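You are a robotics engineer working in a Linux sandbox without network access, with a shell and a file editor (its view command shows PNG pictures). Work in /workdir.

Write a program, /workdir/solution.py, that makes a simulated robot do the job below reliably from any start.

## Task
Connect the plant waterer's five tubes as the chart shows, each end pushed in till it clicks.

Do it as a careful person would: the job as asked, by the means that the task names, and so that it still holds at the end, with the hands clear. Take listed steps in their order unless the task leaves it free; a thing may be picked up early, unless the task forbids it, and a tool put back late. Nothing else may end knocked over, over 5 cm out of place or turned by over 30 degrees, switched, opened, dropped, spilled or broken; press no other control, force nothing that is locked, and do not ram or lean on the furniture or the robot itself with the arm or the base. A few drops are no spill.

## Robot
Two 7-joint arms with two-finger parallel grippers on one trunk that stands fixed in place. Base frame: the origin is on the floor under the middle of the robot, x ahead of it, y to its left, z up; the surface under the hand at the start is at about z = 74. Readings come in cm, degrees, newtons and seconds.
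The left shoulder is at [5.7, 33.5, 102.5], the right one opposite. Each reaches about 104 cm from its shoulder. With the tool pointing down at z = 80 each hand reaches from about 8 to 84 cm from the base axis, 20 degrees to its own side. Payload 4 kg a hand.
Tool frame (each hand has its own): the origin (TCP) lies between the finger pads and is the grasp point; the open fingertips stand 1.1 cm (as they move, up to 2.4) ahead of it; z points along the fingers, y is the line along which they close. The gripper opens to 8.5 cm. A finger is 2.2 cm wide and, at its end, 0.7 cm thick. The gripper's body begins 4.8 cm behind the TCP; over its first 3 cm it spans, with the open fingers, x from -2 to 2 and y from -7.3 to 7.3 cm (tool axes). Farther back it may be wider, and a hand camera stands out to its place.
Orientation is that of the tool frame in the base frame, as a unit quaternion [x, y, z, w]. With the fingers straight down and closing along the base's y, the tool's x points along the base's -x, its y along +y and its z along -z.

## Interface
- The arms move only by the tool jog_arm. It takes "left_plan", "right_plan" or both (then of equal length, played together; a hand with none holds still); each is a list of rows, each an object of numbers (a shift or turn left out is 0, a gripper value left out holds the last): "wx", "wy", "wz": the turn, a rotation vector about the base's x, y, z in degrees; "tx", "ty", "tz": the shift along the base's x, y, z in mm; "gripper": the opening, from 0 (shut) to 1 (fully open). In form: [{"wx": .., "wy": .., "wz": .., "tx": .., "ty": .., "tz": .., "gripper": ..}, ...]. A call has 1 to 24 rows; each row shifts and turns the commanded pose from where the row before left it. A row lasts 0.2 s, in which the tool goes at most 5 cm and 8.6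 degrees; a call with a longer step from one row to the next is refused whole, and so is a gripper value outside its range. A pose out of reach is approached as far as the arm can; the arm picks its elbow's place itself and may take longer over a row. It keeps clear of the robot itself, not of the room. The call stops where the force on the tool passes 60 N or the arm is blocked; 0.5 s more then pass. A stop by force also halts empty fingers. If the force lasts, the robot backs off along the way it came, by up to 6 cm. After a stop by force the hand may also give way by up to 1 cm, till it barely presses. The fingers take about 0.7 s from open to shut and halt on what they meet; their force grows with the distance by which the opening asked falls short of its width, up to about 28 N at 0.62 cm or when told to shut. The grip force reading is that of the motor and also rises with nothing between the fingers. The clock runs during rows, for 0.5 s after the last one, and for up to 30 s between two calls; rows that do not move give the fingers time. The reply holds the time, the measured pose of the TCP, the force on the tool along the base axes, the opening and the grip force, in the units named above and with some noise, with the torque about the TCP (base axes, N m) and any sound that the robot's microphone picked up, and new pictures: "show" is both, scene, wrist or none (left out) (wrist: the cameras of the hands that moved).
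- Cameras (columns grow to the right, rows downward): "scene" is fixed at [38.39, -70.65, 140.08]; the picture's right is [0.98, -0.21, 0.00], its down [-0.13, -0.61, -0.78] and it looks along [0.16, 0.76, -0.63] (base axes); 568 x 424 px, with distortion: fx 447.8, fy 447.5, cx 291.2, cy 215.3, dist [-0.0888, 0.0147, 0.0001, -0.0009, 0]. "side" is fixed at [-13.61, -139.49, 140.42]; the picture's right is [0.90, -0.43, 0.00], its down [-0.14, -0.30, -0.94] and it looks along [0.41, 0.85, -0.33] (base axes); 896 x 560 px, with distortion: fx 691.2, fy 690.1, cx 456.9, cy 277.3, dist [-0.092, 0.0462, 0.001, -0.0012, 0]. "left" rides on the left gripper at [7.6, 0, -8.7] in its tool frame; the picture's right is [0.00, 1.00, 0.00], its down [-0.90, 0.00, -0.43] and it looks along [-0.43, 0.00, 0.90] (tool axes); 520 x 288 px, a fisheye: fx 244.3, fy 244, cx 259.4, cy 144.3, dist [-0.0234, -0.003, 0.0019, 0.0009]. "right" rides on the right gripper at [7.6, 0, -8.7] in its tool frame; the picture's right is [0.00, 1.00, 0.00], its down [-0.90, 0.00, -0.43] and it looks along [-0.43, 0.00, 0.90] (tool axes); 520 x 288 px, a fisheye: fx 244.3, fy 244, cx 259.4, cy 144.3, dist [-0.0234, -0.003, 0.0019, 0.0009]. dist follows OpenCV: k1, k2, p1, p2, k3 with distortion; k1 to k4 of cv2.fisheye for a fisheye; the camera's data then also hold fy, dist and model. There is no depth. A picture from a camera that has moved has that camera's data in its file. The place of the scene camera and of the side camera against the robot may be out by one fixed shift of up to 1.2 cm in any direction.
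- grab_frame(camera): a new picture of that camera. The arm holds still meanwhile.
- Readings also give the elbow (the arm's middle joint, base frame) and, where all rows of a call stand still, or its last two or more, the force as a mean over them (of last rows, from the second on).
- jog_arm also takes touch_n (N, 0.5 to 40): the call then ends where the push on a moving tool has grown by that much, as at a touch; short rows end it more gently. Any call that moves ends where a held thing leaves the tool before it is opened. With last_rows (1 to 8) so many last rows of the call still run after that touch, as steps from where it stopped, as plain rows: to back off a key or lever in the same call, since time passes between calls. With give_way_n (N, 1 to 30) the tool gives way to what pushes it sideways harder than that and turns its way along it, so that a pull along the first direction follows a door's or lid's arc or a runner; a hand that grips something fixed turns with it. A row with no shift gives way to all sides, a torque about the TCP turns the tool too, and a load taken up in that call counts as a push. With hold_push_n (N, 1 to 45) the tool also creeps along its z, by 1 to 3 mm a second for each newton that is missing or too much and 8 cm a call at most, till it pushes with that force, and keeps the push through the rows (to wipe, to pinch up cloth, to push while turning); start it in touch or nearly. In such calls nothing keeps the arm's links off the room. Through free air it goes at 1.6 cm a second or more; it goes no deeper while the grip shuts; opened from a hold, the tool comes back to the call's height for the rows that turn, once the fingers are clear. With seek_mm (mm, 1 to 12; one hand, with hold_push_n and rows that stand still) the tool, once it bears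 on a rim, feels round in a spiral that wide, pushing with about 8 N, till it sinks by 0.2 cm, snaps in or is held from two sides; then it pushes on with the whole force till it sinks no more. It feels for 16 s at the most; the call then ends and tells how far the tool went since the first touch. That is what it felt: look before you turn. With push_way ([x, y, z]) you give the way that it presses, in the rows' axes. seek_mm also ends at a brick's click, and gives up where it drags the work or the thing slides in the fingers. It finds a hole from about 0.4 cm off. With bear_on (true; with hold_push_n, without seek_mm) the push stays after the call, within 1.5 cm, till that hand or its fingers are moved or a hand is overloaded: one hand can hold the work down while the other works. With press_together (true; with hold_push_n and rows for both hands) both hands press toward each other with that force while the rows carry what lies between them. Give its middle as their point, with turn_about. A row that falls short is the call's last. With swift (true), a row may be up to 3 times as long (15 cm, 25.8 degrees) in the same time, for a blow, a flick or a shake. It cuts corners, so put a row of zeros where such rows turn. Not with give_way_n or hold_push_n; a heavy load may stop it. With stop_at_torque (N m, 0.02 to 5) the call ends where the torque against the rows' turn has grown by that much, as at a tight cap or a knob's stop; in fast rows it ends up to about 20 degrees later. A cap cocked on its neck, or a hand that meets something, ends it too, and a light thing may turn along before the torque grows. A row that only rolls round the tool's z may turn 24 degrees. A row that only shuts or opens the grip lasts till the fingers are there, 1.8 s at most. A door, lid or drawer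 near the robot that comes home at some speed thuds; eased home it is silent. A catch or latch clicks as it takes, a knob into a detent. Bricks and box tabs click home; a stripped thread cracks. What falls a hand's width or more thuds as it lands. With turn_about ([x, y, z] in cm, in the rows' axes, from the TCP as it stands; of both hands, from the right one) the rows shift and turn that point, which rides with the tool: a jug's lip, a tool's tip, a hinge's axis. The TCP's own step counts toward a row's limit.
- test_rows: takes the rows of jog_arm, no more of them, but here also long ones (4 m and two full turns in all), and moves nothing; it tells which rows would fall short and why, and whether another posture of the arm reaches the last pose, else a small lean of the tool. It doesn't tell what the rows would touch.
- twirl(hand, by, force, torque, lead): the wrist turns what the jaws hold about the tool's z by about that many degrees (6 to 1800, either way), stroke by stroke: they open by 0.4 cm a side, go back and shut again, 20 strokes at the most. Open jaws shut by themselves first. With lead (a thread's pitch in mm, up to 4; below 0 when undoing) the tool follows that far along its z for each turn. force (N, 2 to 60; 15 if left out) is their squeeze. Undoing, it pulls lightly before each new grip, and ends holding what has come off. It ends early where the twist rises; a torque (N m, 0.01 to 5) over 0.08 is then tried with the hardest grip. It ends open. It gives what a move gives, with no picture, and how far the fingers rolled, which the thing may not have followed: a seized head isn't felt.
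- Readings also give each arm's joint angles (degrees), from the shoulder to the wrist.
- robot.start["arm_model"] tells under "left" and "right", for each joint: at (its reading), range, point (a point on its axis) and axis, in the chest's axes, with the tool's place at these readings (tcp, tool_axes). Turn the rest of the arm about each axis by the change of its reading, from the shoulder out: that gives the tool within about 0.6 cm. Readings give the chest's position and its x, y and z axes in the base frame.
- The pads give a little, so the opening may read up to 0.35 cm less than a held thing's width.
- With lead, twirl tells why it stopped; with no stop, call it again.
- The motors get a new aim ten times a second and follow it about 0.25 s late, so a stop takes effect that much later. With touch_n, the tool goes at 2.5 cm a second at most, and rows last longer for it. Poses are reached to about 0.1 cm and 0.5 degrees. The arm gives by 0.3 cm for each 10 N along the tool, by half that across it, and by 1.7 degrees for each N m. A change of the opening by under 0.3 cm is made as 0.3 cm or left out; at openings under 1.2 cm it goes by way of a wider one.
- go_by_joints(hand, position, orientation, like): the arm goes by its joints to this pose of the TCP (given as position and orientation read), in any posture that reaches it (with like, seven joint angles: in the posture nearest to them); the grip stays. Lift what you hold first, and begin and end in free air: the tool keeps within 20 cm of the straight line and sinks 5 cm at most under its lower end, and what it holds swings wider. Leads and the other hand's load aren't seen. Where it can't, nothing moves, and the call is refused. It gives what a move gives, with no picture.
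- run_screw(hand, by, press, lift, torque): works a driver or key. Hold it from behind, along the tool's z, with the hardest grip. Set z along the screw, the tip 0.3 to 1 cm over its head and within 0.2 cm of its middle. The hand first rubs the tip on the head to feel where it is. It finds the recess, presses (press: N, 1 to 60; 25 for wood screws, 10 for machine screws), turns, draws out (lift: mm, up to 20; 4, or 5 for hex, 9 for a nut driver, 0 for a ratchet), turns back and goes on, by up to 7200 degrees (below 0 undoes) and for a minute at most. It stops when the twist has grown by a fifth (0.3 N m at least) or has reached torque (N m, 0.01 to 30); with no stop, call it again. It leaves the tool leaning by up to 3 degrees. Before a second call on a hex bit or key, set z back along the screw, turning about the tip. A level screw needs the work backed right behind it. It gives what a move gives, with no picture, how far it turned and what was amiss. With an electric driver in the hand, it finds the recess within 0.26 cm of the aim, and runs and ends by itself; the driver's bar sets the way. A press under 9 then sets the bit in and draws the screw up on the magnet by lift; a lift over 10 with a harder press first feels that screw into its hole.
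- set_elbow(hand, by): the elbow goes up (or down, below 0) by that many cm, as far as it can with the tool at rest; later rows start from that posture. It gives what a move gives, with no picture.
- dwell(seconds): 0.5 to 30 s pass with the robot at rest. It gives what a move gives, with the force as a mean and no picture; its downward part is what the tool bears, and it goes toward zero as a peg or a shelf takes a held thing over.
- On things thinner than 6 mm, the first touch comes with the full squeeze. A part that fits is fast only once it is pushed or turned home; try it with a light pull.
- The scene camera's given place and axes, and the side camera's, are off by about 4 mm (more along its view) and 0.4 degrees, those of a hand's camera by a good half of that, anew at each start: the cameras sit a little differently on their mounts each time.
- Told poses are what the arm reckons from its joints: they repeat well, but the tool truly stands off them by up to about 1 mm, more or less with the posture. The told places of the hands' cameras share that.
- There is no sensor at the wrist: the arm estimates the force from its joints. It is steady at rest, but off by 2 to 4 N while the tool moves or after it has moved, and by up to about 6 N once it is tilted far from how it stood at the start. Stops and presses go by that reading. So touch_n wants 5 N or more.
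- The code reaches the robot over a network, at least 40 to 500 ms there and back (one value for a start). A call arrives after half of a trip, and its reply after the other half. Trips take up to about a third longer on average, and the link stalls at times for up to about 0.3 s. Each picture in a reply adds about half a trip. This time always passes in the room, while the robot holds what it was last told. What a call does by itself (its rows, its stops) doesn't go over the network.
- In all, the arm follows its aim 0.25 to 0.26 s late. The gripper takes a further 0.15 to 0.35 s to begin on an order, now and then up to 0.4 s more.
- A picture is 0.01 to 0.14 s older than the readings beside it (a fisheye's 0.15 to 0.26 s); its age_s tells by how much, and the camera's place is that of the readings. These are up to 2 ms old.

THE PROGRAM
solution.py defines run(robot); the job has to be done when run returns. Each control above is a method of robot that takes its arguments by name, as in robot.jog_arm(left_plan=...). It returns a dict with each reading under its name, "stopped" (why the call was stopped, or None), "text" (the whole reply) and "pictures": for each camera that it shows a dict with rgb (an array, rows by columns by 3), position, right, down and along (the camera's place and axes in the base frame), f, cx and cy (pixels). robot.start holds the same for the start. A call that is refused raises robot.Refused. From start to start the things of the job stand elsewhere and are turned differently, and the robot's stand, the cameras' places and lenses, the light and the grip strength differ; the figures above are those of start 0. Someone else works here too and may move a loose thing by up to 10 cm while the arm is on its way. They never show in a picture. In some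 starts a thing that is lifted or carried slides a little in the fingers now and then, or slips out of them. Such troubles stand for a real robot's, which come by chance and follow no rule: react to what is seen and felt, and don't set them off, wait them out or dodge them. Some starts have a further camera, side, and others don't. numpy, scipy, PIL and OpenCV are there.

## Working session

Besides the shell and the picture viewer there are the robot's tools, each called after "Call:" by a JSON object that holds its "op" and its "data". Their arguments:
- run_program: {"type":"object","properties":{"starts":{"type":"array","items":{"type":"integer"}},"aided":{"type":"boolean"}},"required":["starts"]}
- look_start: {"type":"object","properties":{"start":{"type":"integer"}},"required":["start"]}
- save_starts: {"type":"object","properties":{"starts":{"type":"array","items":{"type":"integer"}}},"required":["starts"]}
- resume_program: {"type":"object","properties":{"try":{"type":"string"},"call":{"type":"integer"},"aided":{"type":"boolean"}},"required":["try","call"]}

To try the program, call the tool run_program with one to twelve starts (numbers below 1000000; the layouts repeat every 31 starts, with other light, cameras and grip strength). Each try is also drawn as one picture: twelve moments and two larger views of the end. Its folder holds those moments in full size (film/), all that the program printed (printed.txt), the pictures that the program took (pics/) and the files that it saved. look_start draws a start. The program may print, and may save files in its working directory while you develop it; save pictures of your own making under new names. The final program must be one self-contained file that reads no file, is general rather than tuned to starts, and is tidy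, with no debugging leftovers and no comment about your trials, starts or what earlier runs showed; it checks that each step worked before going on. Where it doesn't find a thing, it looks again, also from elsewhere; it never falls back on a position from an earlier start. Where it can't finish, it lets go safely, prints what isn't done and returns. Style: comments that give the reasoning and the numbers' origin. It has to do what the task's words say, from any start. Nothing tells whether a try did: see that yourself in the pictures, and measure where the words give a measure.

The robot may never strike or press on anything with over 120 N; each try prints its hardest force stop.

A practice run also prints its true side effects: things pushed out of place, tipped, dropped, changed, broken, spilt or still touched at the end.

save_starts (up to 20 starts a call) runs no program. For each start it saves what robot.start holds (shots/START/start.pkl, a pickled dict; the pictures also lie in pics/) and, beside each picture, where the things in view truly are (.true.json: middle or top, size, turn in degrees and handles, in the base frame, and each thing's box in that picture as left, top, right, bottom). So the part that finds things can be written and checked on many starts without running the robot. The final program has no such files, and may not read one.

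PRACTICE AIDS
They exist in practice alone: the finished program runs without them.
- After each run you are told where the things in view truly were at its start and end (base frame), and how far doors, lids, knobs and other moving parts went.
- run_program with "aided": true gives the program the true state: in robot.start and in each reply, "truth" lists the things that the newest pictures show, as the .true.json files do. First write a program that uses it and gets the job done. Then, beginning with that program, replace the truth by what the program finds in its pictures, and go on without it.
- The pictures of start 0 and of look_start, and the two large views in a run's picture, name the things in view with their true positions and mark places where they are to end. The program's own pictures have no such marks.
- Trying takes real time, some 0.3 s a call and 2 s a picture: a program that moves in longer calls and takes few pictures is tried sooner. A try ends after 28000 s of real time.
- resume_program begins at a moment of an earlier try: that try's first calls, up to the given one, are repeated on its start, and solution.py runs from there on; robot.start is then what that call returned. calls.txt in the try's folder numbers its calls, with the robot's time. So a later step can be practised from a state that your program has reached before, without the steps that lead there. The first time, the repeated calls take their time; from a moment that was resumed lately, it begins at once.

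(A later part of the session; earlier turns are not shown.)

View /workdir/tmp/a.png

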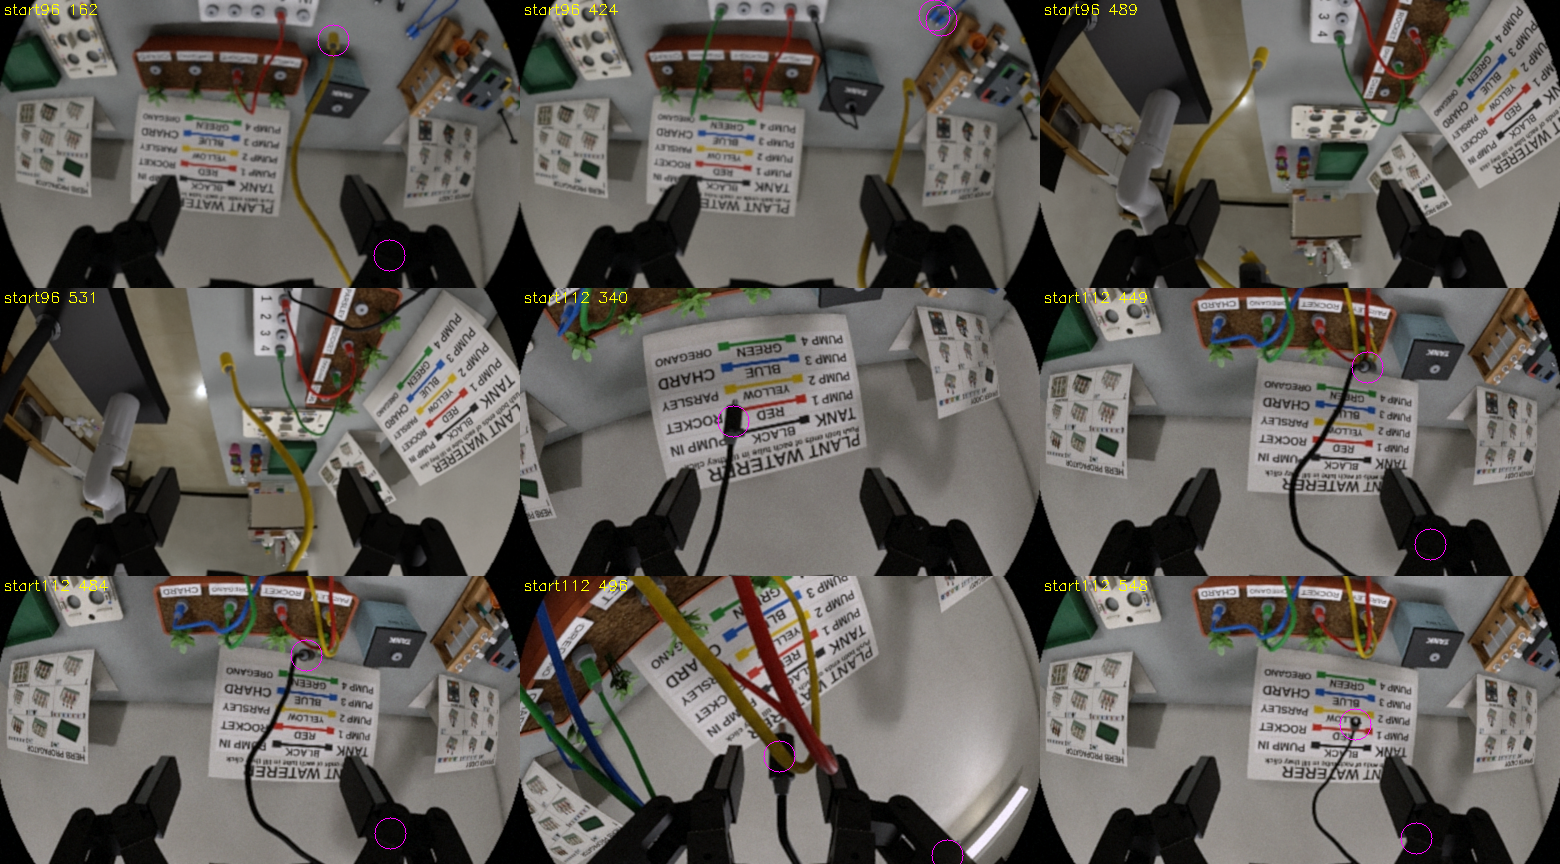

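```bash
cd /workdir && wc -l src/*.py && cat src/a_base.py && cat src/c_motion.py
```

```text
   78 src/a_base.py
  491 src/b_vision.py
  235 src/c_motion.py
  583 src/d_task.py
 1387 total
import time

import cv2
import numpy as np
from scipy import ndimage
from scipy.optimize import least_squares
from scipy.spatial import cKDTree
from scipy.spatial.transform import Rotation

X, Y, Z = np.eye(3)
TABLE = 74.0
NEAR_EDGE = 17.0    # the table's edge is about this far before the pump's ports
FULL_OPENING = 8.5
CAMERA = np.array([7.6, 0.0, -8.7])     # a hand's camera in its tool's frame

# A plug, measured in close pictures: a coloured barrel, a steel spigot ahead of it and a grey
# cone behind it. Its place is the barrel's middle, its axis points to the spigot.
BARREL_R, BARREL_HALF = 0.7, 1.3
SPIGOT, CONE, CONE_R = 0.8, 0.8, 0.5
RIM = 1.22      # the barrel's edges are rounded, so its rims show this far from its middle
TUBE_R = 0.25
# A port is an upright grey boss with a dark mouth. Its place is the middle of its top.
BOSS_R, BOSS_HEIGHT, MOUTH_R = 1.1, 1.2, 0.3

# Shares of red, green and blue in the tubes' colours once the table is balanced to grey.
HUES = {"red": (0.60, 0.215, 0.185), "yellow": (0.487, 0.417, 0.096),
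        "blue": (0.157, 0.29, 0.553), "green": (0.235, 0.50, 0.265)}


def unit(v):
    v = np.asarray(v, float)
    return v / np.maximum(np.linalg.norm(v, axis=-1, keepdims=True), 1e-9)


def dist(a, b):
    return float(np.linalg.norm(np.asarray(a) - b))


def turn(axis, degrees):
    return Rotation.from_rotvec(unit(axis) * np.radians(degrees)).as_matrix()


def heading(azimuth):
    """The level unit vector at this azimuth (0 ahead, 90 to the robot's left)."""
    return np.array([np.cos(np.radians(azimuth)), np.sin(np.radians(azimuth)), 0.0])


def azimuth_of(v):
    return float(np.degrees(np.arctan2(v[1], v[0])))


def angle_between(a, b):
    return float(np.degrees(np.arccos(np.clip(unit(a) @ unit(b), -1, 1))))


def wrap(degrees):
    return (degrees + 180) % 360 - 180


def ramp(x, low, high):
    """0 at low, 1 at high and straight in between; high may be the smaller one."""
    return np.clip((x - low) / (high - low), 0, 1)


def grid(low, high, step):
    """Points that fill a box, as an array of shape (nx, ny, nz, 3)."""
    steps = np.broadcast_to(step, 3)
    axes = [np.arange(a, b + 1e-6, s) for a, b, s in zip(low, high, steps)]
    return np.stack(np.meshgrid(*axes, indexing="ij"), -1)


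def directions(middle, spread, step):
    """Unit vectors about step degrees apart that lie within spread degrees of middle."""
    count = int(41253 / step ** 2)                   # a sphere has 41253 square degrees
    k = np.arange(count) + 0.5
    z, a = 1 - 2 * k / count, k * np.pi * (3 - 5 ** 0.5)
    v = np.stack([np.sqrt(1 - z * z) * np.cos(a), np.sqrt(1 - z * z) * np.sin(a), z], -1)
    return v[v @ unit(middle) >= np.cos(np.radians(spread))]


# ---------------------------------------------------------------------------- moving

DOWN = np.diag([-1.0, 1.0, -1.0])   # fingers down, camera toward the robot
ELBOW_OUT = 13.0    # with the elbows this far outward the arms keep apart, and no upper arm is upright


def tool_axes(camera_azimuth, tilt=0.0, lean_azimuth=None):
    """The hand with its camera toward one azimuth, leaning by tilt toward that or another one."""
    lean = camera_azimuth if lean_azimuth is None else lean_azimuth
    return turn(heading(lean + 90), tilt) @ turn(Z, camera_azimuth - 180) @ DOWN


def lean_and_spin(axes):
    """Splits an orientation into a lean (a level rotation vector) and the camera's azimuth."""
    up = -axes[:, 2]
    lean = unit(np.cross(Z, up)) * np.arccos(np.clip(up[2], -1, 1))
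    return lean, azimuth_of(Rotation.from_rotvec(-lean).apply(axes[:, 0]))


def finger_bodies(opening):
    """Corners of boxes that hold the fingers and their links, in the tool's frame."""
    tip, half = 2.4 - 1.3 * (opening / FULL_OPENING) ** 2, opening / 2
    # Each end of a box: its z, its half width along x, and from where to where it spans y.
    finger = ((tip, 1.15, half, half + 0.8), (tip - 3.8, 1.4, half, half + 1.5))
    links = ((tip - 3.8, 1.9, half, half + 3.3), (-8.0, 3.0, min(half, 1.0), 7.5))
    return [np.array([[x * width, sign * y, z] for z, width, *span in body for x in (-1, 1) for y in span])
            for body in (finger, links) for sign in (1, -1)]


class Leg:
    """A stretch of a hand's way: straight, with lean and spin changing evenly."""

    def __init__(self, start, end, extra_spin=0):
        self.start, self.end = start, end
        self.lean, self.spin = lean_and_spin(start[1])
        lean, spin = lean_and_spin(end[1])
        self.more_lean, self.more_spin = lean - self.lean, wrap(spin - self.spin) + extra_spin
        self.length = dist(start[0], end[0])
        # Lean and spin add up unevenly, so the angle is reckoned at the fastest rate on the way.
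        steps = Rotation.from_matrix([self.pose(share)[1] for share in np.linspace(0, 1, 9)])
        self.angle = 8 * np.degrees((steps[1:] * steps[:-1].inv()).magnitude().max())

    def pose(self, share):
        lean = Rotation.from_rotvec(self.lean + share * self.more_lean).as_matrix()
        return (self.start[0] + share * (self.end[0] - self.start[0]),
                lean @ tool_axes(self.spin + share * self.more_spin))

    def rows(self, shares):
        poses = [self.pose(s) for s in shares]
        steps = [np.r_[10 * (b[0] - a[0]), Rotation.from_matrix(b[1] @ a[1].T).as_rotvec(degrees=True)]
                 for a, b in zip(poses, poses[1:])]
        return [dict(zip(("tx", "ty", "tz", "wx", "wy", "wz"), map(float, s))) for s in steps]


class Arm:
    """One arm: its last readings, and a model of how its joints will move."""

    def __init__(self, name, start):
        self.name, self.side = name, 1 if name == "left" else -1
        model = start["arm_model"][name]
        chest, origin = np.array(start["chest axes"]).T, np.array(start["chest position"])
        self.zero, self.limit = np.array(model["at"]), np.array(model["range"])
        self.points = np.array(model["point"]) @ chest.T + origin
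        self.hinges = unit(np.array(model["axis"]) @ chest.T)
        self.tool = chest @ model["tcp"] + origin, chest @ np.array(model["tool_axes"]).T
        self.read(start)
        self.grey = None            # the table's colour to its camera
        self.mount = np.zeros(3)    # how far that camera sits off its told place
        self.held = None            # the plug between its fingers, in the tool's frame
        self.ready = False          # whether that grip is fit to push the plug home

    def read(self, reply):
        self.place = np.array(reply[self.name + "_position"], float)
        self.axes = Rotation.from_quat(reply[self.name + "_orientation"]).as_matrix()
        self.joints = np.array(reply[self.name + "_joint angles"], float)
        self.force = np.array(reply.get(self.name + "_mean force", reply[self.name + "_contact_force"]))
        self.opening = reply[self.name + "_width"]

    @property
    def pose(self):
        return self.place, self.axes

    def forward(self, joints):
        """The tool's place and axes, and each joint's point and axis."""
        turns = Rotation.from_rotvec(self.hinges * np.radians(joints - self.zero)[:, None]).as_matrix()
        axes, shift, points, hinges = np.eye(3), np.zeros(3), [], []
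        for point, hinge, own in zip(self.points, self.hinges, turns):
            points.append(axes @ point + shift)
            hinges.append(axes @ hinge)
            shift, axes = shift + axes @ (point - own @ point), axes @ own
        return axes @ self.tool[0] + shift, axes @ self.tool[1], np.array(points), np.array(hinges)

    def follow(self, leg):
        """The joints after a leg, and the strain on it: how far the tool misses (cm) and a
        twentieth of the degrees by which joints want to pass their stops.

        Like the robot, it takes the least joint motion and holds a joint at its stop.
        """
        count, joints, worst, excess = int(max(leg.length / 4, leg.angle / 10)) + 1, self.joints, 0.0, 0.0
        for k in range(1, count + 1):
            goal, goal_axes = leg.pose(k / count)
            for attempt in range(4):
                place, axes, points, hinges = self.forward(joints)
                miss = np.r_[(goal - place) / 20, Rotation.from_matrix(goal_axes @ axes.T).as_rotvec()]
                if attempt == 3 or np.linalg.norm(miss) < 0.003:
                    break
                slopes = np.r_[np.cross(hinges, place - points).T / 20, hinges.T]
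                for _ in range(2):
                    step = np.degrees(slopes.T @ np.linalg.solve(slopes @ slopes.T + 1e-3 * np.eye(6), miss))
                    moved = np.clip(joints + step, self.limit[:, 0] + 1, self.limit[:, 1] - 1)
                    excess += abs(joints + step - moved).sum()
                    slopes = slopes * (moved == joints + step)
                joints = moved
            worst = max(worst, 20 * np.linalg.norm(miss), (14 - joints[1]) / 5)
        return joints, worst + excess / 20

    def leg_to(self, pose, may_unwind=True):
        """The leg to a pose. The last joint can't pass its stop, so the hand may have to spin
        the long way round."""
        leg = Leg(self.pose, pose)
        if may_unwind:
            strain = self.follow(leg)[1]
            if strain > 0.8:
                other = Leg(self.pose, pose, -360 * np.sign(leg.more_spin))
                if self.follow(other)[1] + 0.5 < strain:
                    return other
        return leg

    def elbow_out(self, joints):
        """How far the elbow stands to the arm's own side of the upright plane through shoulder
        and wrist."""
        points = self.forward(joints)[2]
        return self.side * (points[3] - points[1]) @ unit(np.cross(Z, points[5] - points[1]))

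    def posture(self, pose):
        """Joints for a pose with the elbow up and outward."""
        def misses(joints):
            place, axes = self.forward(joints)[:2]
            return np.r_[place - pose[0], 20 * Rotation.from_matrix(axes @ pose[1].T).as_rotvec(),
                         0.05 * (self.elbow_out(joints) - ELBOW_OUT)]

        bounds = self.limit[:, 0] + 4, self.limit[:, 1] - 4
        bounds[0][[1, 5]] = 10      # shoulder and wrist bend one way only
        fits = [least_squares(misses, [0, 35, -30, 85, 10, 70, last], bounds=bounds, max_nfev=40)
                for last in (-120, 0, 120)]
        return min(fits, key=lambda fit: fit.cost + 1e-7 * np.sum(fit.x[:3] ** 2)).x

    def reaches(self, pose):
        return dist(self.forward(self.posture(pose))[0], pose[0]) < 0.3

    def to_room(self, plug):
        return Plug(self.place + self.axes @ plug.place, self.axes @ plug.axis, plug.score)

    def to_tool(self, plug):
        return Plug((plug.place - self.place) @ self.axes, plug.axis @ self.axes, plug.score)


class Mishap(Exception):
    """A step didn't work out; the text says how."""


class Rig:
    """The robot with both arms and their cameras."""

    def __init__(self, robot):
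        self.robot = robot
        self.clicks = 0
        self.arms = self.left, self.right = Arm("left", robot.start), Arm("right", robot.start)

    def other(self, arm):
        return self.right if arm is self.left else self.left

    def call(self, control, **arguments):
        reply = getattr(self.robot, control)(**arguments)
        for arm in self.arms:
            arm.read(reply)
        self.clicks += any(line.startswith("heard") and ("snap" in line or "click" in line)
                           for line in reply["text"].splitlines())
        return reply

    def jog(self, plans, **options):
        return self.call("jog_arm", **{arm.name + "_plan": rows for arm, rows in plans.items()}, **options)

    def move(self, goals, speed=4.5, opening=None, may_unwind=False, must_arrive=True, **options):
        """Takes hands to poses together. speed is in cm a row; the first and last rows are shorter."""
        legs = {arm: arm.leg_to(pose, may_unwind) for arm, pose in goals.items()}
        # The robot takes 8.6 degrees a row at most.
        need = max(max(leg.length / speed, leg.angle / min(8.2, 3 * speed)) for leg in legs.values())
        sizes = np.r_[0.5, np.ones(max(int(np.ceil(need - 1)), 0)), 0.5]
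        shares = np.r_[0, np.cumsum(sizes) / sizes.sum()]
        plans = {arm: leg.rows(shares) for arm, leg in legs.items()}
        for arm, width in (opening or {}).items():
            plans[arm][0]["gripper"] = width / FULL_OPENING
        for k in range(0, len(sizes), 24):
            reply = self.jog({arm: rows[k:k + 24] for arm, rows in plans.items()}, **options)
            if reply["stopped"]:
                break
        for arm, (place, axes) in goals.items():
            if must_arrive and (dist(arm.place, place) > 0.6 or angle_between(arm.axes[:, 0], axes[:, 0]) > 3):
                raise Mishap(f"the {arm.name} hand " + ("met something" if reply["stopped"] else "fell short"))

    def feel(self, arm, pose, speed=2.0, **options):
        """A move among things, which ends at a light touch. The force reading wanders by 4 N."""
        self.move({arm: pose}, speed, touch_n=10, **options)

    def travel(self, arm, pose, opening=None):
        """Takes an empty hand through free air, and mends the arm's posture if that has drifted."""
        joints, strain = arm.follow(arm.leg_to(pose))
        if strain > 0.8 or abs(arm.elbow_out(joints) - ELBOW_OUT) > 5:
            try:
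                self.call("go_by_joints", hand=arm.name, position=pose[0].tolist(),
                          orientation=Rotation.from_matrix(pose[1]).as_quat().tolist(),
                          like=arm.posture(pose).tolist())
            except self.robot.Refused as refusal:
                dbg('refused', refusal)
                pass                # the rows below then take it there in its present posture
        self.move({arm: pose}, 3 if arm.held else 4.5, {arm: opening} if opening else None, may_unwind=True)

    def grip(self, arm, width):
        return self.jog({arm: [{"gripper": width / FULL_OPENING}]})

    def wait(self, seconds):
        return self.call("dwell", seconds=seconds)

    def bare_look(self, arm):
        time.sleep(0.35)            # a picture is up to 0.26 s old, and the arm follows 0.25 s late
        return View(self.robot.grab_frame(camera=arm.name)["pictures"][arm.name], arm.grey, arm.axes @ arm.mount)

    def look(self, arm):
        view = self.bare_look(arm)
        for corners in finger_bodies(arm.opening):
            view.hide(arm.place + corners @ arm.axes.T)
        return view
```

```bash
cd /workdir && cat src/b_vision.py
```

```text
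# ---------------------------------------------------------------------------- seeing

class View:
    """One picture of a hand's fisheye camera, balanced so that the table is (1, 1, 1)."""

    def __init__(self, picture, grey=None, shift=0.0):
        self.eye = np.array(picture["position"], float) + shift
        self.axes = np.array([picture[k] for k in ("right", "down", "along")], float)
        self.focal = np.array([picture["f"], picture["fy"]], float)
        self.middle = np.array([picture["cx"], picture["cy"]], float)
        self.lens = np.array(picture["dist"], float)
        self.rgb = picture["rgb"].astype(np.float32)
        # The lens's round rim cuts off the corners, about 255 px from the middle.
        rows, cols = np.indices(self.rgb.shape[:2])
        self.free = (np.hypot(cols - self.middle[0], rows - self.middle[1]) < 250).astype(np.float32)
        self.grey = self.table_colour() if grey is None else grey
        self.rgb /= self.grey.astype(np.float32)
        self.masks = {}

    def table_colour(self):
        """The table fills most of what lies before the robot, so the median is its colour."""
        spots = grid([34, -35, TABLE], [60, 35, TABLE], 1.0).reshape(-1, 3)
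        colours = self.at(self.rgb, spots[self.sees(spots)])
        return np.median(colours, axis=0) if len(colours) > 50 else np.median(self.rgb, axis=(0, 1))

    def project(self, points):
        p = (np.asarray(points, float) - self.eye) @ self.axes.T
        r = np.hypot(p[..., 0], p[..., 1]) + 1e-12
        t = np.arctan2(r, p[..., 2])
        s = t * np.polyval(np.r_[self.lens[::-1], 1], t * t) / r
        return p[..., :2] * s[..., None] * self.focal + self.middle

    def cm_per_pixel(self, point):
        return dist(point, self.eye) / self.focal[0]

    @staticmethod
    def sample(image, pixels):
        """The image's values at pixels of any shape; 0 outside of it."""
        flat = pixels.reshape(-1, 2).astype(np.float32)
        padded = np.zeros((len(flat) // 1024 + 1, 1024, 2), np.float32)
        padded.reshape(-1, 2)[:len(flat)] = np.clip(flat, -9, 9999)
        values = cv2.remap(image, padded, None, cv2.INTER_LINEAR)
        return values.reshape(-1, *image.shape[2:])[:len(flat)].reshape(pixels.shape[:-1] + image.shape[2:])

    def at(self, image, points):
        return self.sample(image, self.project(points))

    def sees(self, points):
        return self.at(self.free, points) > 0.5

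    def hide(self, corners):
        """Marks the outline of a convex body, such as a finger, as showing nothing."""
        outline = cv2.convexHull(np.clip(self.project(corners), -2000, 2000).astype(np.int32))
        cv2.fillConvexPoly(self.free, outline, 0)

    def blurred(self, image, point, cm):
        return cv2.GaussianBlur(image, (0, 0), max(cm / self.cm_per_pixel(point), 0.5))

    def mask(self, colour):
        """How far each pixel has this tube's colour, from 0 to 1."""
        if colour not in self.masks:
            rgb = cv2.GaussianBlur(self.rgb, (0, 0), 0.7)
            # The added 0.06 keeps the grain of dark pixels from passing for colour.
            tint = (rgb + 0.06) / (rgb + 0.06).sum(-1, keepdims=True) - 1 / 3
            depth = np.linalg.norm(tint, axis=-1) + 1e-6
            if colour == "black":
                # A black barrel has 0.2 to 0.5 of the table's brightness.
                mask = ramp(rgb.max(-1), 0.72, 0.48) * ramp(depth, 0.11, 0.06)
            else:
                hue = np.array(HUES[colour]) - 1 / 3
                off = np.degrees(np.arccos(np.clip(tint @ unit(hue) / depth, -1, 1)))
                # The trough's terracotta is only some 13 degrees of hue from the red.
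                near, far = (7, 15) if colour == "red" else (14, 26)
                mask = ramp(depth / np.linalg.norm(hue), 0.22, 0.55) * ramp(off, far, near)
            self.masks[colour] = (mask * self.free).astype(np.float32)
        return self.masks[colour]

    def disc(self, point, cm):
        size = int(cm / self.cm_per_pixel(point)) | 1
        return cv2.getStructuringElement(cv2.MORPH_ELLIPSE, (size, size))

    def solid(self, colour, point):
        """The mask with glints filled in; on a barrel they are stripes up to 0.6 cm wide."""
        return cv2.morphologyEx(self.mask(colour), cv2.MORPH_CLOSE, self.disc(point, 0.8))

    def strength(self, colour):
        """Like mask, but linear in the pixels' values, so that blur doesn't shift its edges."""
        way = -np.ones(3) / 3 if colour == "black" else unit(np.array(HUES[colour]) - 1 / 3)
        return (self.rgb @ way).astype(np.float32)

    def contrast(self, colour):
        """Falls by 1 or more from a tube to what is behind it. For black that is a ratio of 1.6
        in brightness, which also tells it from the tank's dark lid."""
        if colour == "black":
            return -2.1 * np.log(cv2.GaussianBlur(self.rgb, (0, 0), 0.7).max(-1) + 0.05)
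        return 1.4 * self.mask(colour)

    def edges(self, image, points, outward, reach, signed):
        """Looks for an edge across each point, up to reach pixels either way.

        Gives the edges' pixels, their normals and their steepness. With signed, only an edge
        counts at which the image falls outward.
        """
        pixels = self.project(points)
        across = unit(np.cross(outward, points - self.eye))
        along = self.project(points + 0.1 * across) - pixels
        normal = unit(along[:, ::-1] * [1, -1])
        normal *= np.sign((normal * (self.project(points + 0.1 * outward) - pixels)).sum(1))[:, None]
        steps = np.arange(-reach - 1, reach + 1.01, 0.25)
        spots = (pixels[:, None, None] + steps[:, None, None] * normal[:, None, None]
                 + np.array([-1, 0, 1])[:, None] * along[:, None, None])
        slope = -4 * ndimage.gaussian_filter1d(self.sample(image, spots).mean(2), 3, axis=1, order=1)
        slope = np.maximum(slope, 0) if signed else np.linalg.norm(slope, axis=-1)
        peaks = (slope[:, 1:-1] >= slope[:, :-2]) & (slope[:, 1:-1] > slope[:, 2:])
        rating = slope[:, 1:-1] * peaks * np.exp(-(steps[1:-1] / reach) ** 2) * (abs(steps[1:-1]) <= reach)
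        k, i = rating.argmax(1) + 1, np.arange(len(points))
        before, top, after = slope[i, k - 1], slope[i, k], slope[i, k + 1]
        shift = steps[k] + 0.125 * np.clip((after - before) / (2 * top - before - after + 1e-9), -1, 1)
        shown = (self.sample(self.free, spots[:, [0, -1], 1]).min(1) > 0.5) & (rating.max(1) > 0)
        return pixels + shift[:, None] * normal, normal, top * shown


def fit_outline(views, images, outline, guess, prior, signed, reaches):
    """Moves a model till its outline lies on the edges of all views.

    outline(view, parameters) gives points and their outward directions; prior(parameters) gives
    further residuals. Returns the parameters and the share of the outline that met an edge.
    """
    x = np.append(guess, 0.0)       # the last one: by how many pixels blur swells the outline
    for reach in reaches:
        found = [v.edges(im, *outline(v, x[:-1]), reach, signed) for v, im in zip(views, images)]
        steep = np.concatenate([f[2] for f in found])
        weight = np.minimum(steep / max(np.percentile(steep, 60), 0.02), 1)

        def misses(y):
            return np.concatenate([((v.project(outline(v, y[:-1])[0]) - pixels) * normal).sum(1) + y[-1]
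                                   for v, (pixels, normal, _) in zip(views, found)])

        for _ in range(2):          # edges are good to about 0.5 px; strays lose their weight
            trust = weight / np.sqrt(1 + (misses(x) / (0.35 * reach)) ** 2) / 0.5
            x = least_squares(lambda y: np.r_[misses(y) * trust, prior(y[:-1]), y[-1] / 0.3], x,
                              diff_step=1e-5, max_nfev=8).x
    return x[:-1], float(np.mean((abs(misses(x)) < 1.0) & (weight > 0.3)))


class Plug:
    """A plug's place and axis, and how well it matched."""

    def __init__(self, place, axis, score=0.0):
        self.place, self.axis, self.score = np.array(place, float), unit(axis), score

    @property
    def tip(self):
        return self.place + (BARREL_HALF + SPIGOT) * self.axis


def plug_outline(view, place, axis):
    """Points on the edges between a barrel's colour and the rest, and their outward directions."""
    side = unit(np.cross(axis, place - view.eye))
    near = np.cross(axis, side)
    near *= np.sign(near @ (view.eye - place))
    points, outward = [], []
    flanks = [(s, BARREL_R) for s in (-1.0, -0.6, -0.2, 0.2, 0.6, 1.0)]
    # The tube leaves the cone straight, and the longer base makes the axis more exact.
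    flanks += [(s, TUBE_R) for s in (-2.4, -2.8, -3.2, -3.6)]
    for s, r in flanks:
        for sign in (1, -1):
            points.append(place + s * axis + sign * r * side)
            outward.append(sign * side)
    # An end that faces away shows its rim's near half. On an end that faces the camera the
    # colour ends at the far half of the rim, and at the near half of the cone's foot.
    for end in (1, -1):
        middle = place + end * RIM * axis
        facing = end * axis @ (view.eye - middle) > 0
        if not facing:
            arcs = [(BARREL_R, 1, t) for t in (-0.5, -0.35, -0.15, 0.15, 0.35, 0.5)]
        elif end == 1:
            arcs = [(BARREL_R, -1, t) for t in (-0.55, -0.48, -0.4, 0.4, 0.48, 0.55)]
        else:
            arcs = [(CONE_R, 1, t) for t in (-0.3, -0.2, -0.07, 0.07, 0.2, 0.3)]
        for r, half, t in arcs:
            points.append(middle + t * side + half * np.sqrt(r * r - t * t) * near)
            outward.append(end * axis)
    return np.array(points), np.array(outward)


def plug_scores(view, colour, places, axes):
    """How like a plug each place looks with each axis; about 1 for a clean one, 0 for none."""
    ray = unit(places - view.eye)[:, None]
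    cos = (ray * axes).sum(-1, keepdims=True)
    along, sin = unit(axes - cos * ray), np.sqrt(1 - cos ** 2)
    # Where the barrel's colour ends in the picture, ahead and behind, and where the tube's begins.
    front = BARREL_HALF * sin + 0.8 * BARREL_R * abs(cos)
    back = -BARREL_HALF * sin + CONE_R * cos
    tube = -(BARREL_HALF + CONE) * sin - 0.3
    pixels = view.project(places)[:, None]
    slopes = np.stack([view.project(places + 0.1 * e) - pixels[:, 0] for e in (X, Y, Z)], 1) * 10
    along, side = along @ slopes, np.cross(ray, along) @ slopes
    mask, contrast = view.solid(colour, places.mean(0)), view.contrast(colour)

    def at(image, s, t):
        return view.sample(image, pixels + s * along + t * side)

    # Each pair is a spot on the plug or its tube and one just off it.
    pairs = [((k * sin, 0.45 * t), (k * sin, 0.98 * t)) for k in (-0.9, 0, 0.9) for t in (1, -1)]
    pairs += [((front - 0.35, 0.3 * t), (front + 0.35, 0.5 * t)) for t in (1, -1)]
    pairs += [((back + 0.35, 0.2 * t), (back - 0.35, 0.2 * t)) for t in (1, -1)]
    pairs += [((tube - k, 0), (tube - k, 0.6 * t)) for k in (0.1, 1.0) for t in (1, -1)]
    edges = np.mean([np.clip(at(contrast, *on) - at(contrast, *off), -1, 1) for on, off in pairs], axis=0)
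    inside = np.mean([at(mask, k * sin, 0) for k in (-0.5, 0.2, 0.9)], axis=0)
    return edges - 0.5 * (1 - inside)


def refine_plug(views, colour, plug, slack=(0.6, 0.6, 0.6), lean=0.3, frame=np.eye(3)):
    """Fits a plug to the edges. slack (cm, along frame's columns) and lean (rad) say how far
    off the given plug may be."""
    def outline(view, x):
        return plug_outline(view, x[:3], unit(x[3:]))

    def prior(x):
        return np.r_[(x[:3] - plug.place) @ frame / slack, (x[3:] - plug.axis) / lean]

    first = max(2.5, 0.3 / views[0].cm_per_pixel(plug.place))
    x, share = fit_outline(views, [v.strength(colour) for v in views], outline,
                           np.r_[plug.place, plug.axis], prior, True, (first, 2.5, 1.8))
    return Plug(x[:3], x[3:], share)


def find_plugs(views, colour, places, axes, most=2):
    """The plugs of this colour among the places and axes on offer, the likeliest first."""
    places = places.reshape(-1, 3)
    middle = places.mean(0)
    # Blurred by half a barrel's radius, a barrel stays over 0.6 and a tube falls under it.
    thick, broad = (np.array([v.at(v.blurred(v.solid(colour, middle), middle, cm), places) for v in views])
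                    for cm in (0.35, 1.5))
    rating = np.where(thick.min(0) > 0.5, (thick - broad).mean(0), 0)
    places, rating, best = places[rating > 0.1], rating[rating > 0.1], []
    # Only the best places are scored, blob by blob, so that a large dark thing can't hog them all.
    while rating.any() and len(best) < 30:
        blob = np.flatnonzero((np.linalg.norm(places - places[rating.argmax()], axis=1) < 1.0) & (rating > 0))
        best.append(places[blob[np.argsort(-rating[blob])[:50]]])
        rating[blob] = 0
    if not best:
        return []
    places = np.concatenate(best)
    scores = np.mean([plug_scores(v, colour, places, axes) for v in views], axis=0)
    plugs = []
    while len(plugs) < most and scores.max() > 0.42:
        i, k = np.unravel_index(scores.argmax(), scores.shape)
        plugs.append(Plug(places[i], axes[k], float(scores[i, k])))
        # Another plug may touch this one, but can't overlap it in the picture.
        off, side = places - places[i], unit(np.cross(axes[k], places[i] - views[0].eye))
        scores[(abs(off @ axes[k]) < 2.4) & (abs(off @ side) < 1.25)] = 0
    return plugs


def shows(view, colour, plug):
    """Whether the plug's colour is where its barrel should be."""
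    side = unit(np.cross(plug.axis, plug.place - view.eye))
    spots = np.array([plug.place + s * plug.axis + t * side for s in (-0.7, 0, 0.7) for t in (-0.3, 0, 0.3)])
    return view.at(view.solid(colour, plug.place), spots).mean() > 0.5


def slide_of(views, colour, plugs):
    """How far a held plug sits ahead of where it is reckoned to be, going by the front rim of its
    barrel. plugs gives the reckoned plug for each view."""
    slides, falls = np.arange(-1.2, 1.21, 0.05), 0
    for view, plug in zip(views, plugs):
        side = unit(np.cross(plug.axis, plug.place - view.eye))
        rim = plug.place + RIM * plug.axis + 0.55 * np.cross(plug.axis, side) + np.outer(slides, plug.axis)
        barrel = view.at(view.solid(colour, plug.place), rim - 0.4 * plug.axis)
        for t in (-0.4, 0.4):
            on, off = (view.at(view.contrast(colour), rim + t * side + s * plug.axis) for s in (-0.12, 0.12))
            falls = falls + np.clip(on - off, -1, 1) * barrel
    return float(np.average(slides, weights=np.maximum(falls - 0.7 * falls.max(), 0) + 1e-9))


def tail_score(view, colour, plug):
    """How clearly a thin line runs on from a plug's cone, followed for 8 cm; about 1 for a tube.
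    Leaves and other things of a plug's colour and size have none."""
    step = 0.5 / view.cm_per_pixel(plug.place)
    spot, beyond = view.project(plug.place - np.outer([2.2, 3.2], plug.axis))
    angle, contrast, lines = azimuth_of(beyond - spot), view.contrast(colour), []
    for _ in range(16):
        angles = angle + np.arange(-20, 21, 4)
        ways = np.array([heading(a)[:2] for a in angles]) * step
        spots = spot + np.array([1, 2])[:, None, None] * ways
        beside = [view.sample(contrast, spots + 1.3 * sign * ways[:, ::-1] * [1, -1]) for sign in (1, -1)]
        line = np.minimum(view.sample(contrast, spots) - np.maximum(*beside), 1.2).mean(0)
        best = np.argmax(line - 0.004 * abs(angles - angle))    # straight on under a crossing tube
        spot, angle = spots[0, best], angles[best]
        lines.append(np.clip(line[best], 0, 1))
    return float(np.mean(lines))


def lies_under(view, colour, others, spots):
    """How clearly another tube crosses over this one: its colour shows in a gap of this one's line."""
    def thin(name):
        """Only lines count, so that the dark floor isn't taken for the black tube."""
        return view.mask(name) * ramp(view.blurred(view.mask(name), spots.mean(0), 1.2), 0.62, 0.45)

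    if not others:
        return 0.0
    own = thin(colour)
    cover = np.max([view.at(thin(name), spots) for name in others], axis=0) * (1 - view.at(own, spots))
    spots, cover = spots[cover > 0.4], cover[cover > 0.4]
    if not len(spots):
        return 0.0
    ways = np.array([heading(a) for a in range(0, 180, 6)])
    # Half the gap is 0.5 cm at a square crossing, and more at a shallow one or under a plug.
    lines = [np.min([view.at(own, spots[:, None] + sign * (gap + step) * ways)
                     for sign in (1, -1) for step in (0, 0.4, 0.8)], axis=0).max(1) for gap in (0.5, 0.9, 1.4)]
    return float(np.minimum(np.max(lines, axis=0), cover).max())


def crowding(view, middle):
    """A picture of how thickly things of the tubes' colours lie about a point: about 0.95 on a
    barrel and 0.6 on a tube."""
    return view.blurred(np.max([view.solid(name, middle) for name in (*HUES, "black")], axis=0), middle, 0.3)


def clutter(view, points, parts):
    """How far each point may lie in some thing other than the parts, from 0 to 1. A point that is
    seen against bare table is in free air."""
    rgb = cv2.GaussianBlur(view.rgb, (0, 0), 1.0)
    light = rgb.mean(-1)
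    things = ((np.ptp(rgb, axis=-1) > 0.3 * (light + 0.1)) | (light > 1.4) | (light < 0.4)).astype(np.float32)
    middle = points.reshape(-1, 3).mean(0)
    things = cv2.morphologyEx(things, cv2.MORPH_OPEN, view.disc(np.r_[middle[:2], TABLE], 2.2))     # wider than a plug
    bare = view.at(view.blurred((1 - things) * view.free, middle, 0.7), points)
    # What lies behind a point doesn't count if it is one of the parts, or the floor beyond the
    # table's edge.
    ground = view.eye + (points - view.eye) * ((TABLE - view.eye[2]) / (points[..., 2:] - view.eye[2]))
    rays = np.linspace(points, ground, 10)
    known = np.min([part.gap(rays).min(0) for part in parts.values()], axis=0) < 1.2
    return np.where(known | (ground[..., 0] < parts["pump"].place[0] - NEAR_EDGE + 4), 0, 1 - bare)


def pad_outline():
    """Points on the edges of the fully open pads, in the tool's frame, and the way in which the
    picture gets lighter across them. Each pad is a grey plate with a dark facing; the sizes are
    means over many pictures."""
    y, tip, foot, half = FULL_OPENING / 2, 1.1, -2.43, 0.975
    edges = (([half, y, tip], [half, y + 0.6, tip], Z, 4), ([half, y, tip], [-half, y, tip], -Y, 6),
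             ([-half, y, tip], [-half, y, foot], -Y, 8), ([half, y + 0.28, tip], [half, y + 0.28, foot], Y, 8),
             ([half, y + 0.28, foot], [half, y + 0.75, foot], Z, 3))
    points, lighter = [], []
    for start, end, way, count in edges:
        for t in np.linspace(0.2, 0.8, count):
            point = start + t * np.subtract(end, start)
            across = unit(np.cross(np.subtract(end, start), point - CAMERA))
            for mirror in ([1, 1, 1], [1, -1, 1]):
                points.append(point * mirror)
                lighter.append(across * np.sign(across @ way) * mirror)
    return np.array(points), np.array(lighter)


def find_mount(views, poses):
    """How far a hand's camera sits off its told place, in the tool's frame, going by where the
    open pads appear. The error is often 3 mm, which is too much for a grip on a plug."""
    points, lighter = pad_outline()
    images = [-np.log(view.rgb.mean(-1) + 0.15) for view in views]
    poses = dict(zip(views, poses))

    def outline(view, shift):
        place, axes = poses[view]
        return place + (points - shift) @ axes.T, lighter @ axes.T

    shifts, scores = grid([-0.8] * 3, [0.8] * 3, 0.1).reshape(-1, 3), 0
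    for view, image in zip(views, images):
        spots, ways = outline(view, shifts[:, None])
        steps = view.at(image, spots - 0.1 * ways) - view.at(image, spots + 0.1 * ways)
        scores = scores + np.clip(steps, -0.3, 0.3).mean(1)
    return fit_outline(views, images, outline, shifts[scores.argmax()], lambda x: x / 0.3, True, (3, 2, 1.5))


def port_outline(view, place):
    """Points on a port's rim and mouth, and their outward directions."""
    angles = np.radians(np.r_[np.arange(0, 360, 15), np.arange(0, 360, 30)])
    outward = np.stack([np.cos(angles), np.sin(angles), 0 * angles], -1)
    return place + outward * np.r_[[BOSS_R] * 24, [MOUTH_R] * 12][:, None], outward


def find_port(views, guess, within, slack=0.25):
    """A port's place within so many cm of the guess, and the share of its outline that shows.
    slack (cm) is how far off the guess's height may be."""
    places = grid(guess - [within, within, 0], guess + [within, within, 0], 0.07).reshape(-1, 3)
    scores = 0
    for view in views:
        ring, outward = port_outline(view, np.zeros(3))
        # The foot of the boss and its flanks tell the top's rim from the foot's.
        toward = unit((view.eye - guess) * [1, 1, 0])
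        front = np.flatnonzero(outward[:24] @ toward > 0.2)[::2]
        flanks = np.cross(Z, toward) * np.array([[1], [-1], [1], [-1]])
        ring = np.r_[ring, ring[front] - BOSS_HEIGHT * Z, BOSS_R * flanks - np.outer([0.4, 0.4, 0.8, 0.8], Z)]
        outward = np.r_[outward, outward[front], flanks]
        along = view.project(guess + ring + 0.1 * np.cross(outward, Z)) - view.project(guess + ring)
        normal = unit(along[:, ::-1] * [1, -1])
        light = view.blurred(np.sqrt(view.rgb[..., 2].copy()), guess, 0.07)
        slopes = np.dstack([cv2.Sobel(light, -1, 1, 0), cv2.Sobel(light, -1, 0, 1)]) / 8
        across = abs((view.at(slopes, places[:, None] + ring) * normal).sum(-1))
        # Steepness per cm, capped so that one strong edge can't outweigh a whole faint ring.
        scores = scores + np.minimum(across / view.cm_per_pixel(guess), 0.3).mean(1)
    coarse = places[scores.argmax()]

    def prior(x):
        return (x - coarse) / [1.0, 1.0, slack]

    return fit_outline(views, [v.rgb for v in views], port_outline, coarse, prior, False, (2.5, 2.0, 1.5))


class Part:
    """The pump, the trough or the tank: how it looks from above, and where it stands.

    Its own axes are u (away from the robot) and v (to the left), from the middle of its ports.
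    """

    def __init__(self, ports, top, face, body, shade, marks, plants=None):
        self.ports = ports          # each port's v
        self.top = top              # height of the ports' tops
        self.face = face            # height of the face they stand on
        self.body = body            # least u, greatest u and half the length along v
        self.shade = shade          # brightness of the face, and of the ports
        self.marks = marks          # patches on the face: u, v, half sizes, brightness
        self.boxes = [([body[0], -body[2], TABLE - 9], [body[1], body[2], face])] + ([plants] if plants else [])
        self.place, self.yaw = None, 0.0

    def to_room(self, points):
        return np.asarray(points, float) @ turn(Z, self.yaw).T + self.place * [1, 1, 0]

    def port(self, name):
        return self.to_room([0, self.ports[name], self.top])

    def gap(self, points):
        """How far points are from the part; below 0 inside it."""
        own = (points - self.place * [1, 1, 0]) @ turn(Z, self.yaw)
        beyond = np.array([np.maximum(low - own, own - high) for low, high in self.boxes])
        return (np.linalg.norm(np.maximum(beyond, 0), axis=-1) + np.minimum(beyond.max(-1), 0)).min(0)

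    def template(self, yaw, step):
        """The part from above, how much each spot of that counts, and the picture's half size.
        The walls hide the table beside the face, so the rim counts little."""
        u0, u1, half = self.body
        size = step * np.ceil(np.array([max(-u0, u1) + 1.5, half + 1.5, 0]) / step)
        u, v, _ = np.moveaxis(grid(-size, size, step)[:, :, 0] @ turn(Z, yaw), -1, 0)
        outside = np.maximum(np.maximum(u0 - u, u - u1), abs(v) - half)
        image = np.where(outside < 0, self.shade[0], 1.0)
        for mu, mv, du, dv, shade in self.marks:
            image[(abs(u - mu) < du) & (abs(v - mv) < dv)] = shade
        weight = np.select([outside < 0, outside < 1.5], [1, 0.25], 0)
        for pv in self.ports.values():
            image[np.hypot(u, v - pv) < BOSS_R] = self.shade[1]
            weight[np.hypot(u, v - pv) < 2 * BOSS_R] = 3
        return cv2.GaussianBlur(image.astype(np.float32), (0, 0), 1.0), weight.astype(np.float32), size

    def match(self, views, low, high, yaws=range(-45, 46, 3)):
        """The best correlation of the template with a map of the face's plane, between two
        corners: score, place and yaw. What the fingers hide is left out."""
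        step, best = 0.3, (0.0, None, 0.0)
        height = (self.top + self.face) / 2
        margin = np.array([8.7, self.body[2] + 1.8, 0])
        spots = grid([*low, height] - margin, [*high, height] + margin, step)[:, :, 0]
        for view in views:
            seen = view.sees(spots).astype(np.float32)
            image = np.minimum(view.at(view.rgb[..., 2].copy(), spots), 1.7)
            for yaw in yaws:
                template, weight, size = self.template(yaw, step)
                n, a, b, aa, bb, ab = (cv2.matchTemplate(seen * image ** p, weight * template ** q, cv2.TM_CCORR)
                                       for p, q in ((0, 0), (1, 0), (0, 1), (2, 0), (0, 2), (1, 1)))
                n = np.maximum(n, 1)
                spread = np.maximum(aa - a * a / n, 0.003 * n) * np.maximum(bb - b * b / n, 0.003 * n)
                scores = (ab - a * b / n) / np.sqrt(spread) * ramp(n / weight.sum(), 0.2, 0.85)
                i, k = np.unravel_index(scores.argmax(), scores.shape)
                if scores[i, k] > best[0]:
                    best = (float(scores[i, k]), spots[i, k] + size, float(yaw))
        return best


def make_parts():
    """Sizes as measured in rectified close pictures; brightness is that against the table."""
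    pump = dict(zip(("IN", "1", "2", "3", "4"), 3.82 * np.array([2, 1, 0, -1, -2])))
    trough = dict(zip(("PARSLEY", "ROCKET", "OREGANO", "CHARD"), 8.25 * np.array([1.5, 0.5, -0.5, -1.5])))
    return {
        "pump": Part(pump, 79.6, 78.4, (-5.3, 2.6, 10.0), (1.6, 0.9),
                     [(-3.0, v, 0.8, 0.5, 1.1) for v in pump.values()]),
        "trough": Part(trough, 81.8, 80.6, (-4.3, 6.8, 17.0), (0.25, 1.3),
                       [(-2.9, v, 1.1, 3.5, 1.4) for v in trough.values()], ([2, -15, TABLE], [6.9, 15, 85.3])),
        "tank": Part({"TANK": 0.0}, 85.2, 84.0, (-5.7, 4.6, 5.7), (0.45, 1.3), [(-3.2, 0, 0.7, 2.4, 0.9)]),
    }
```

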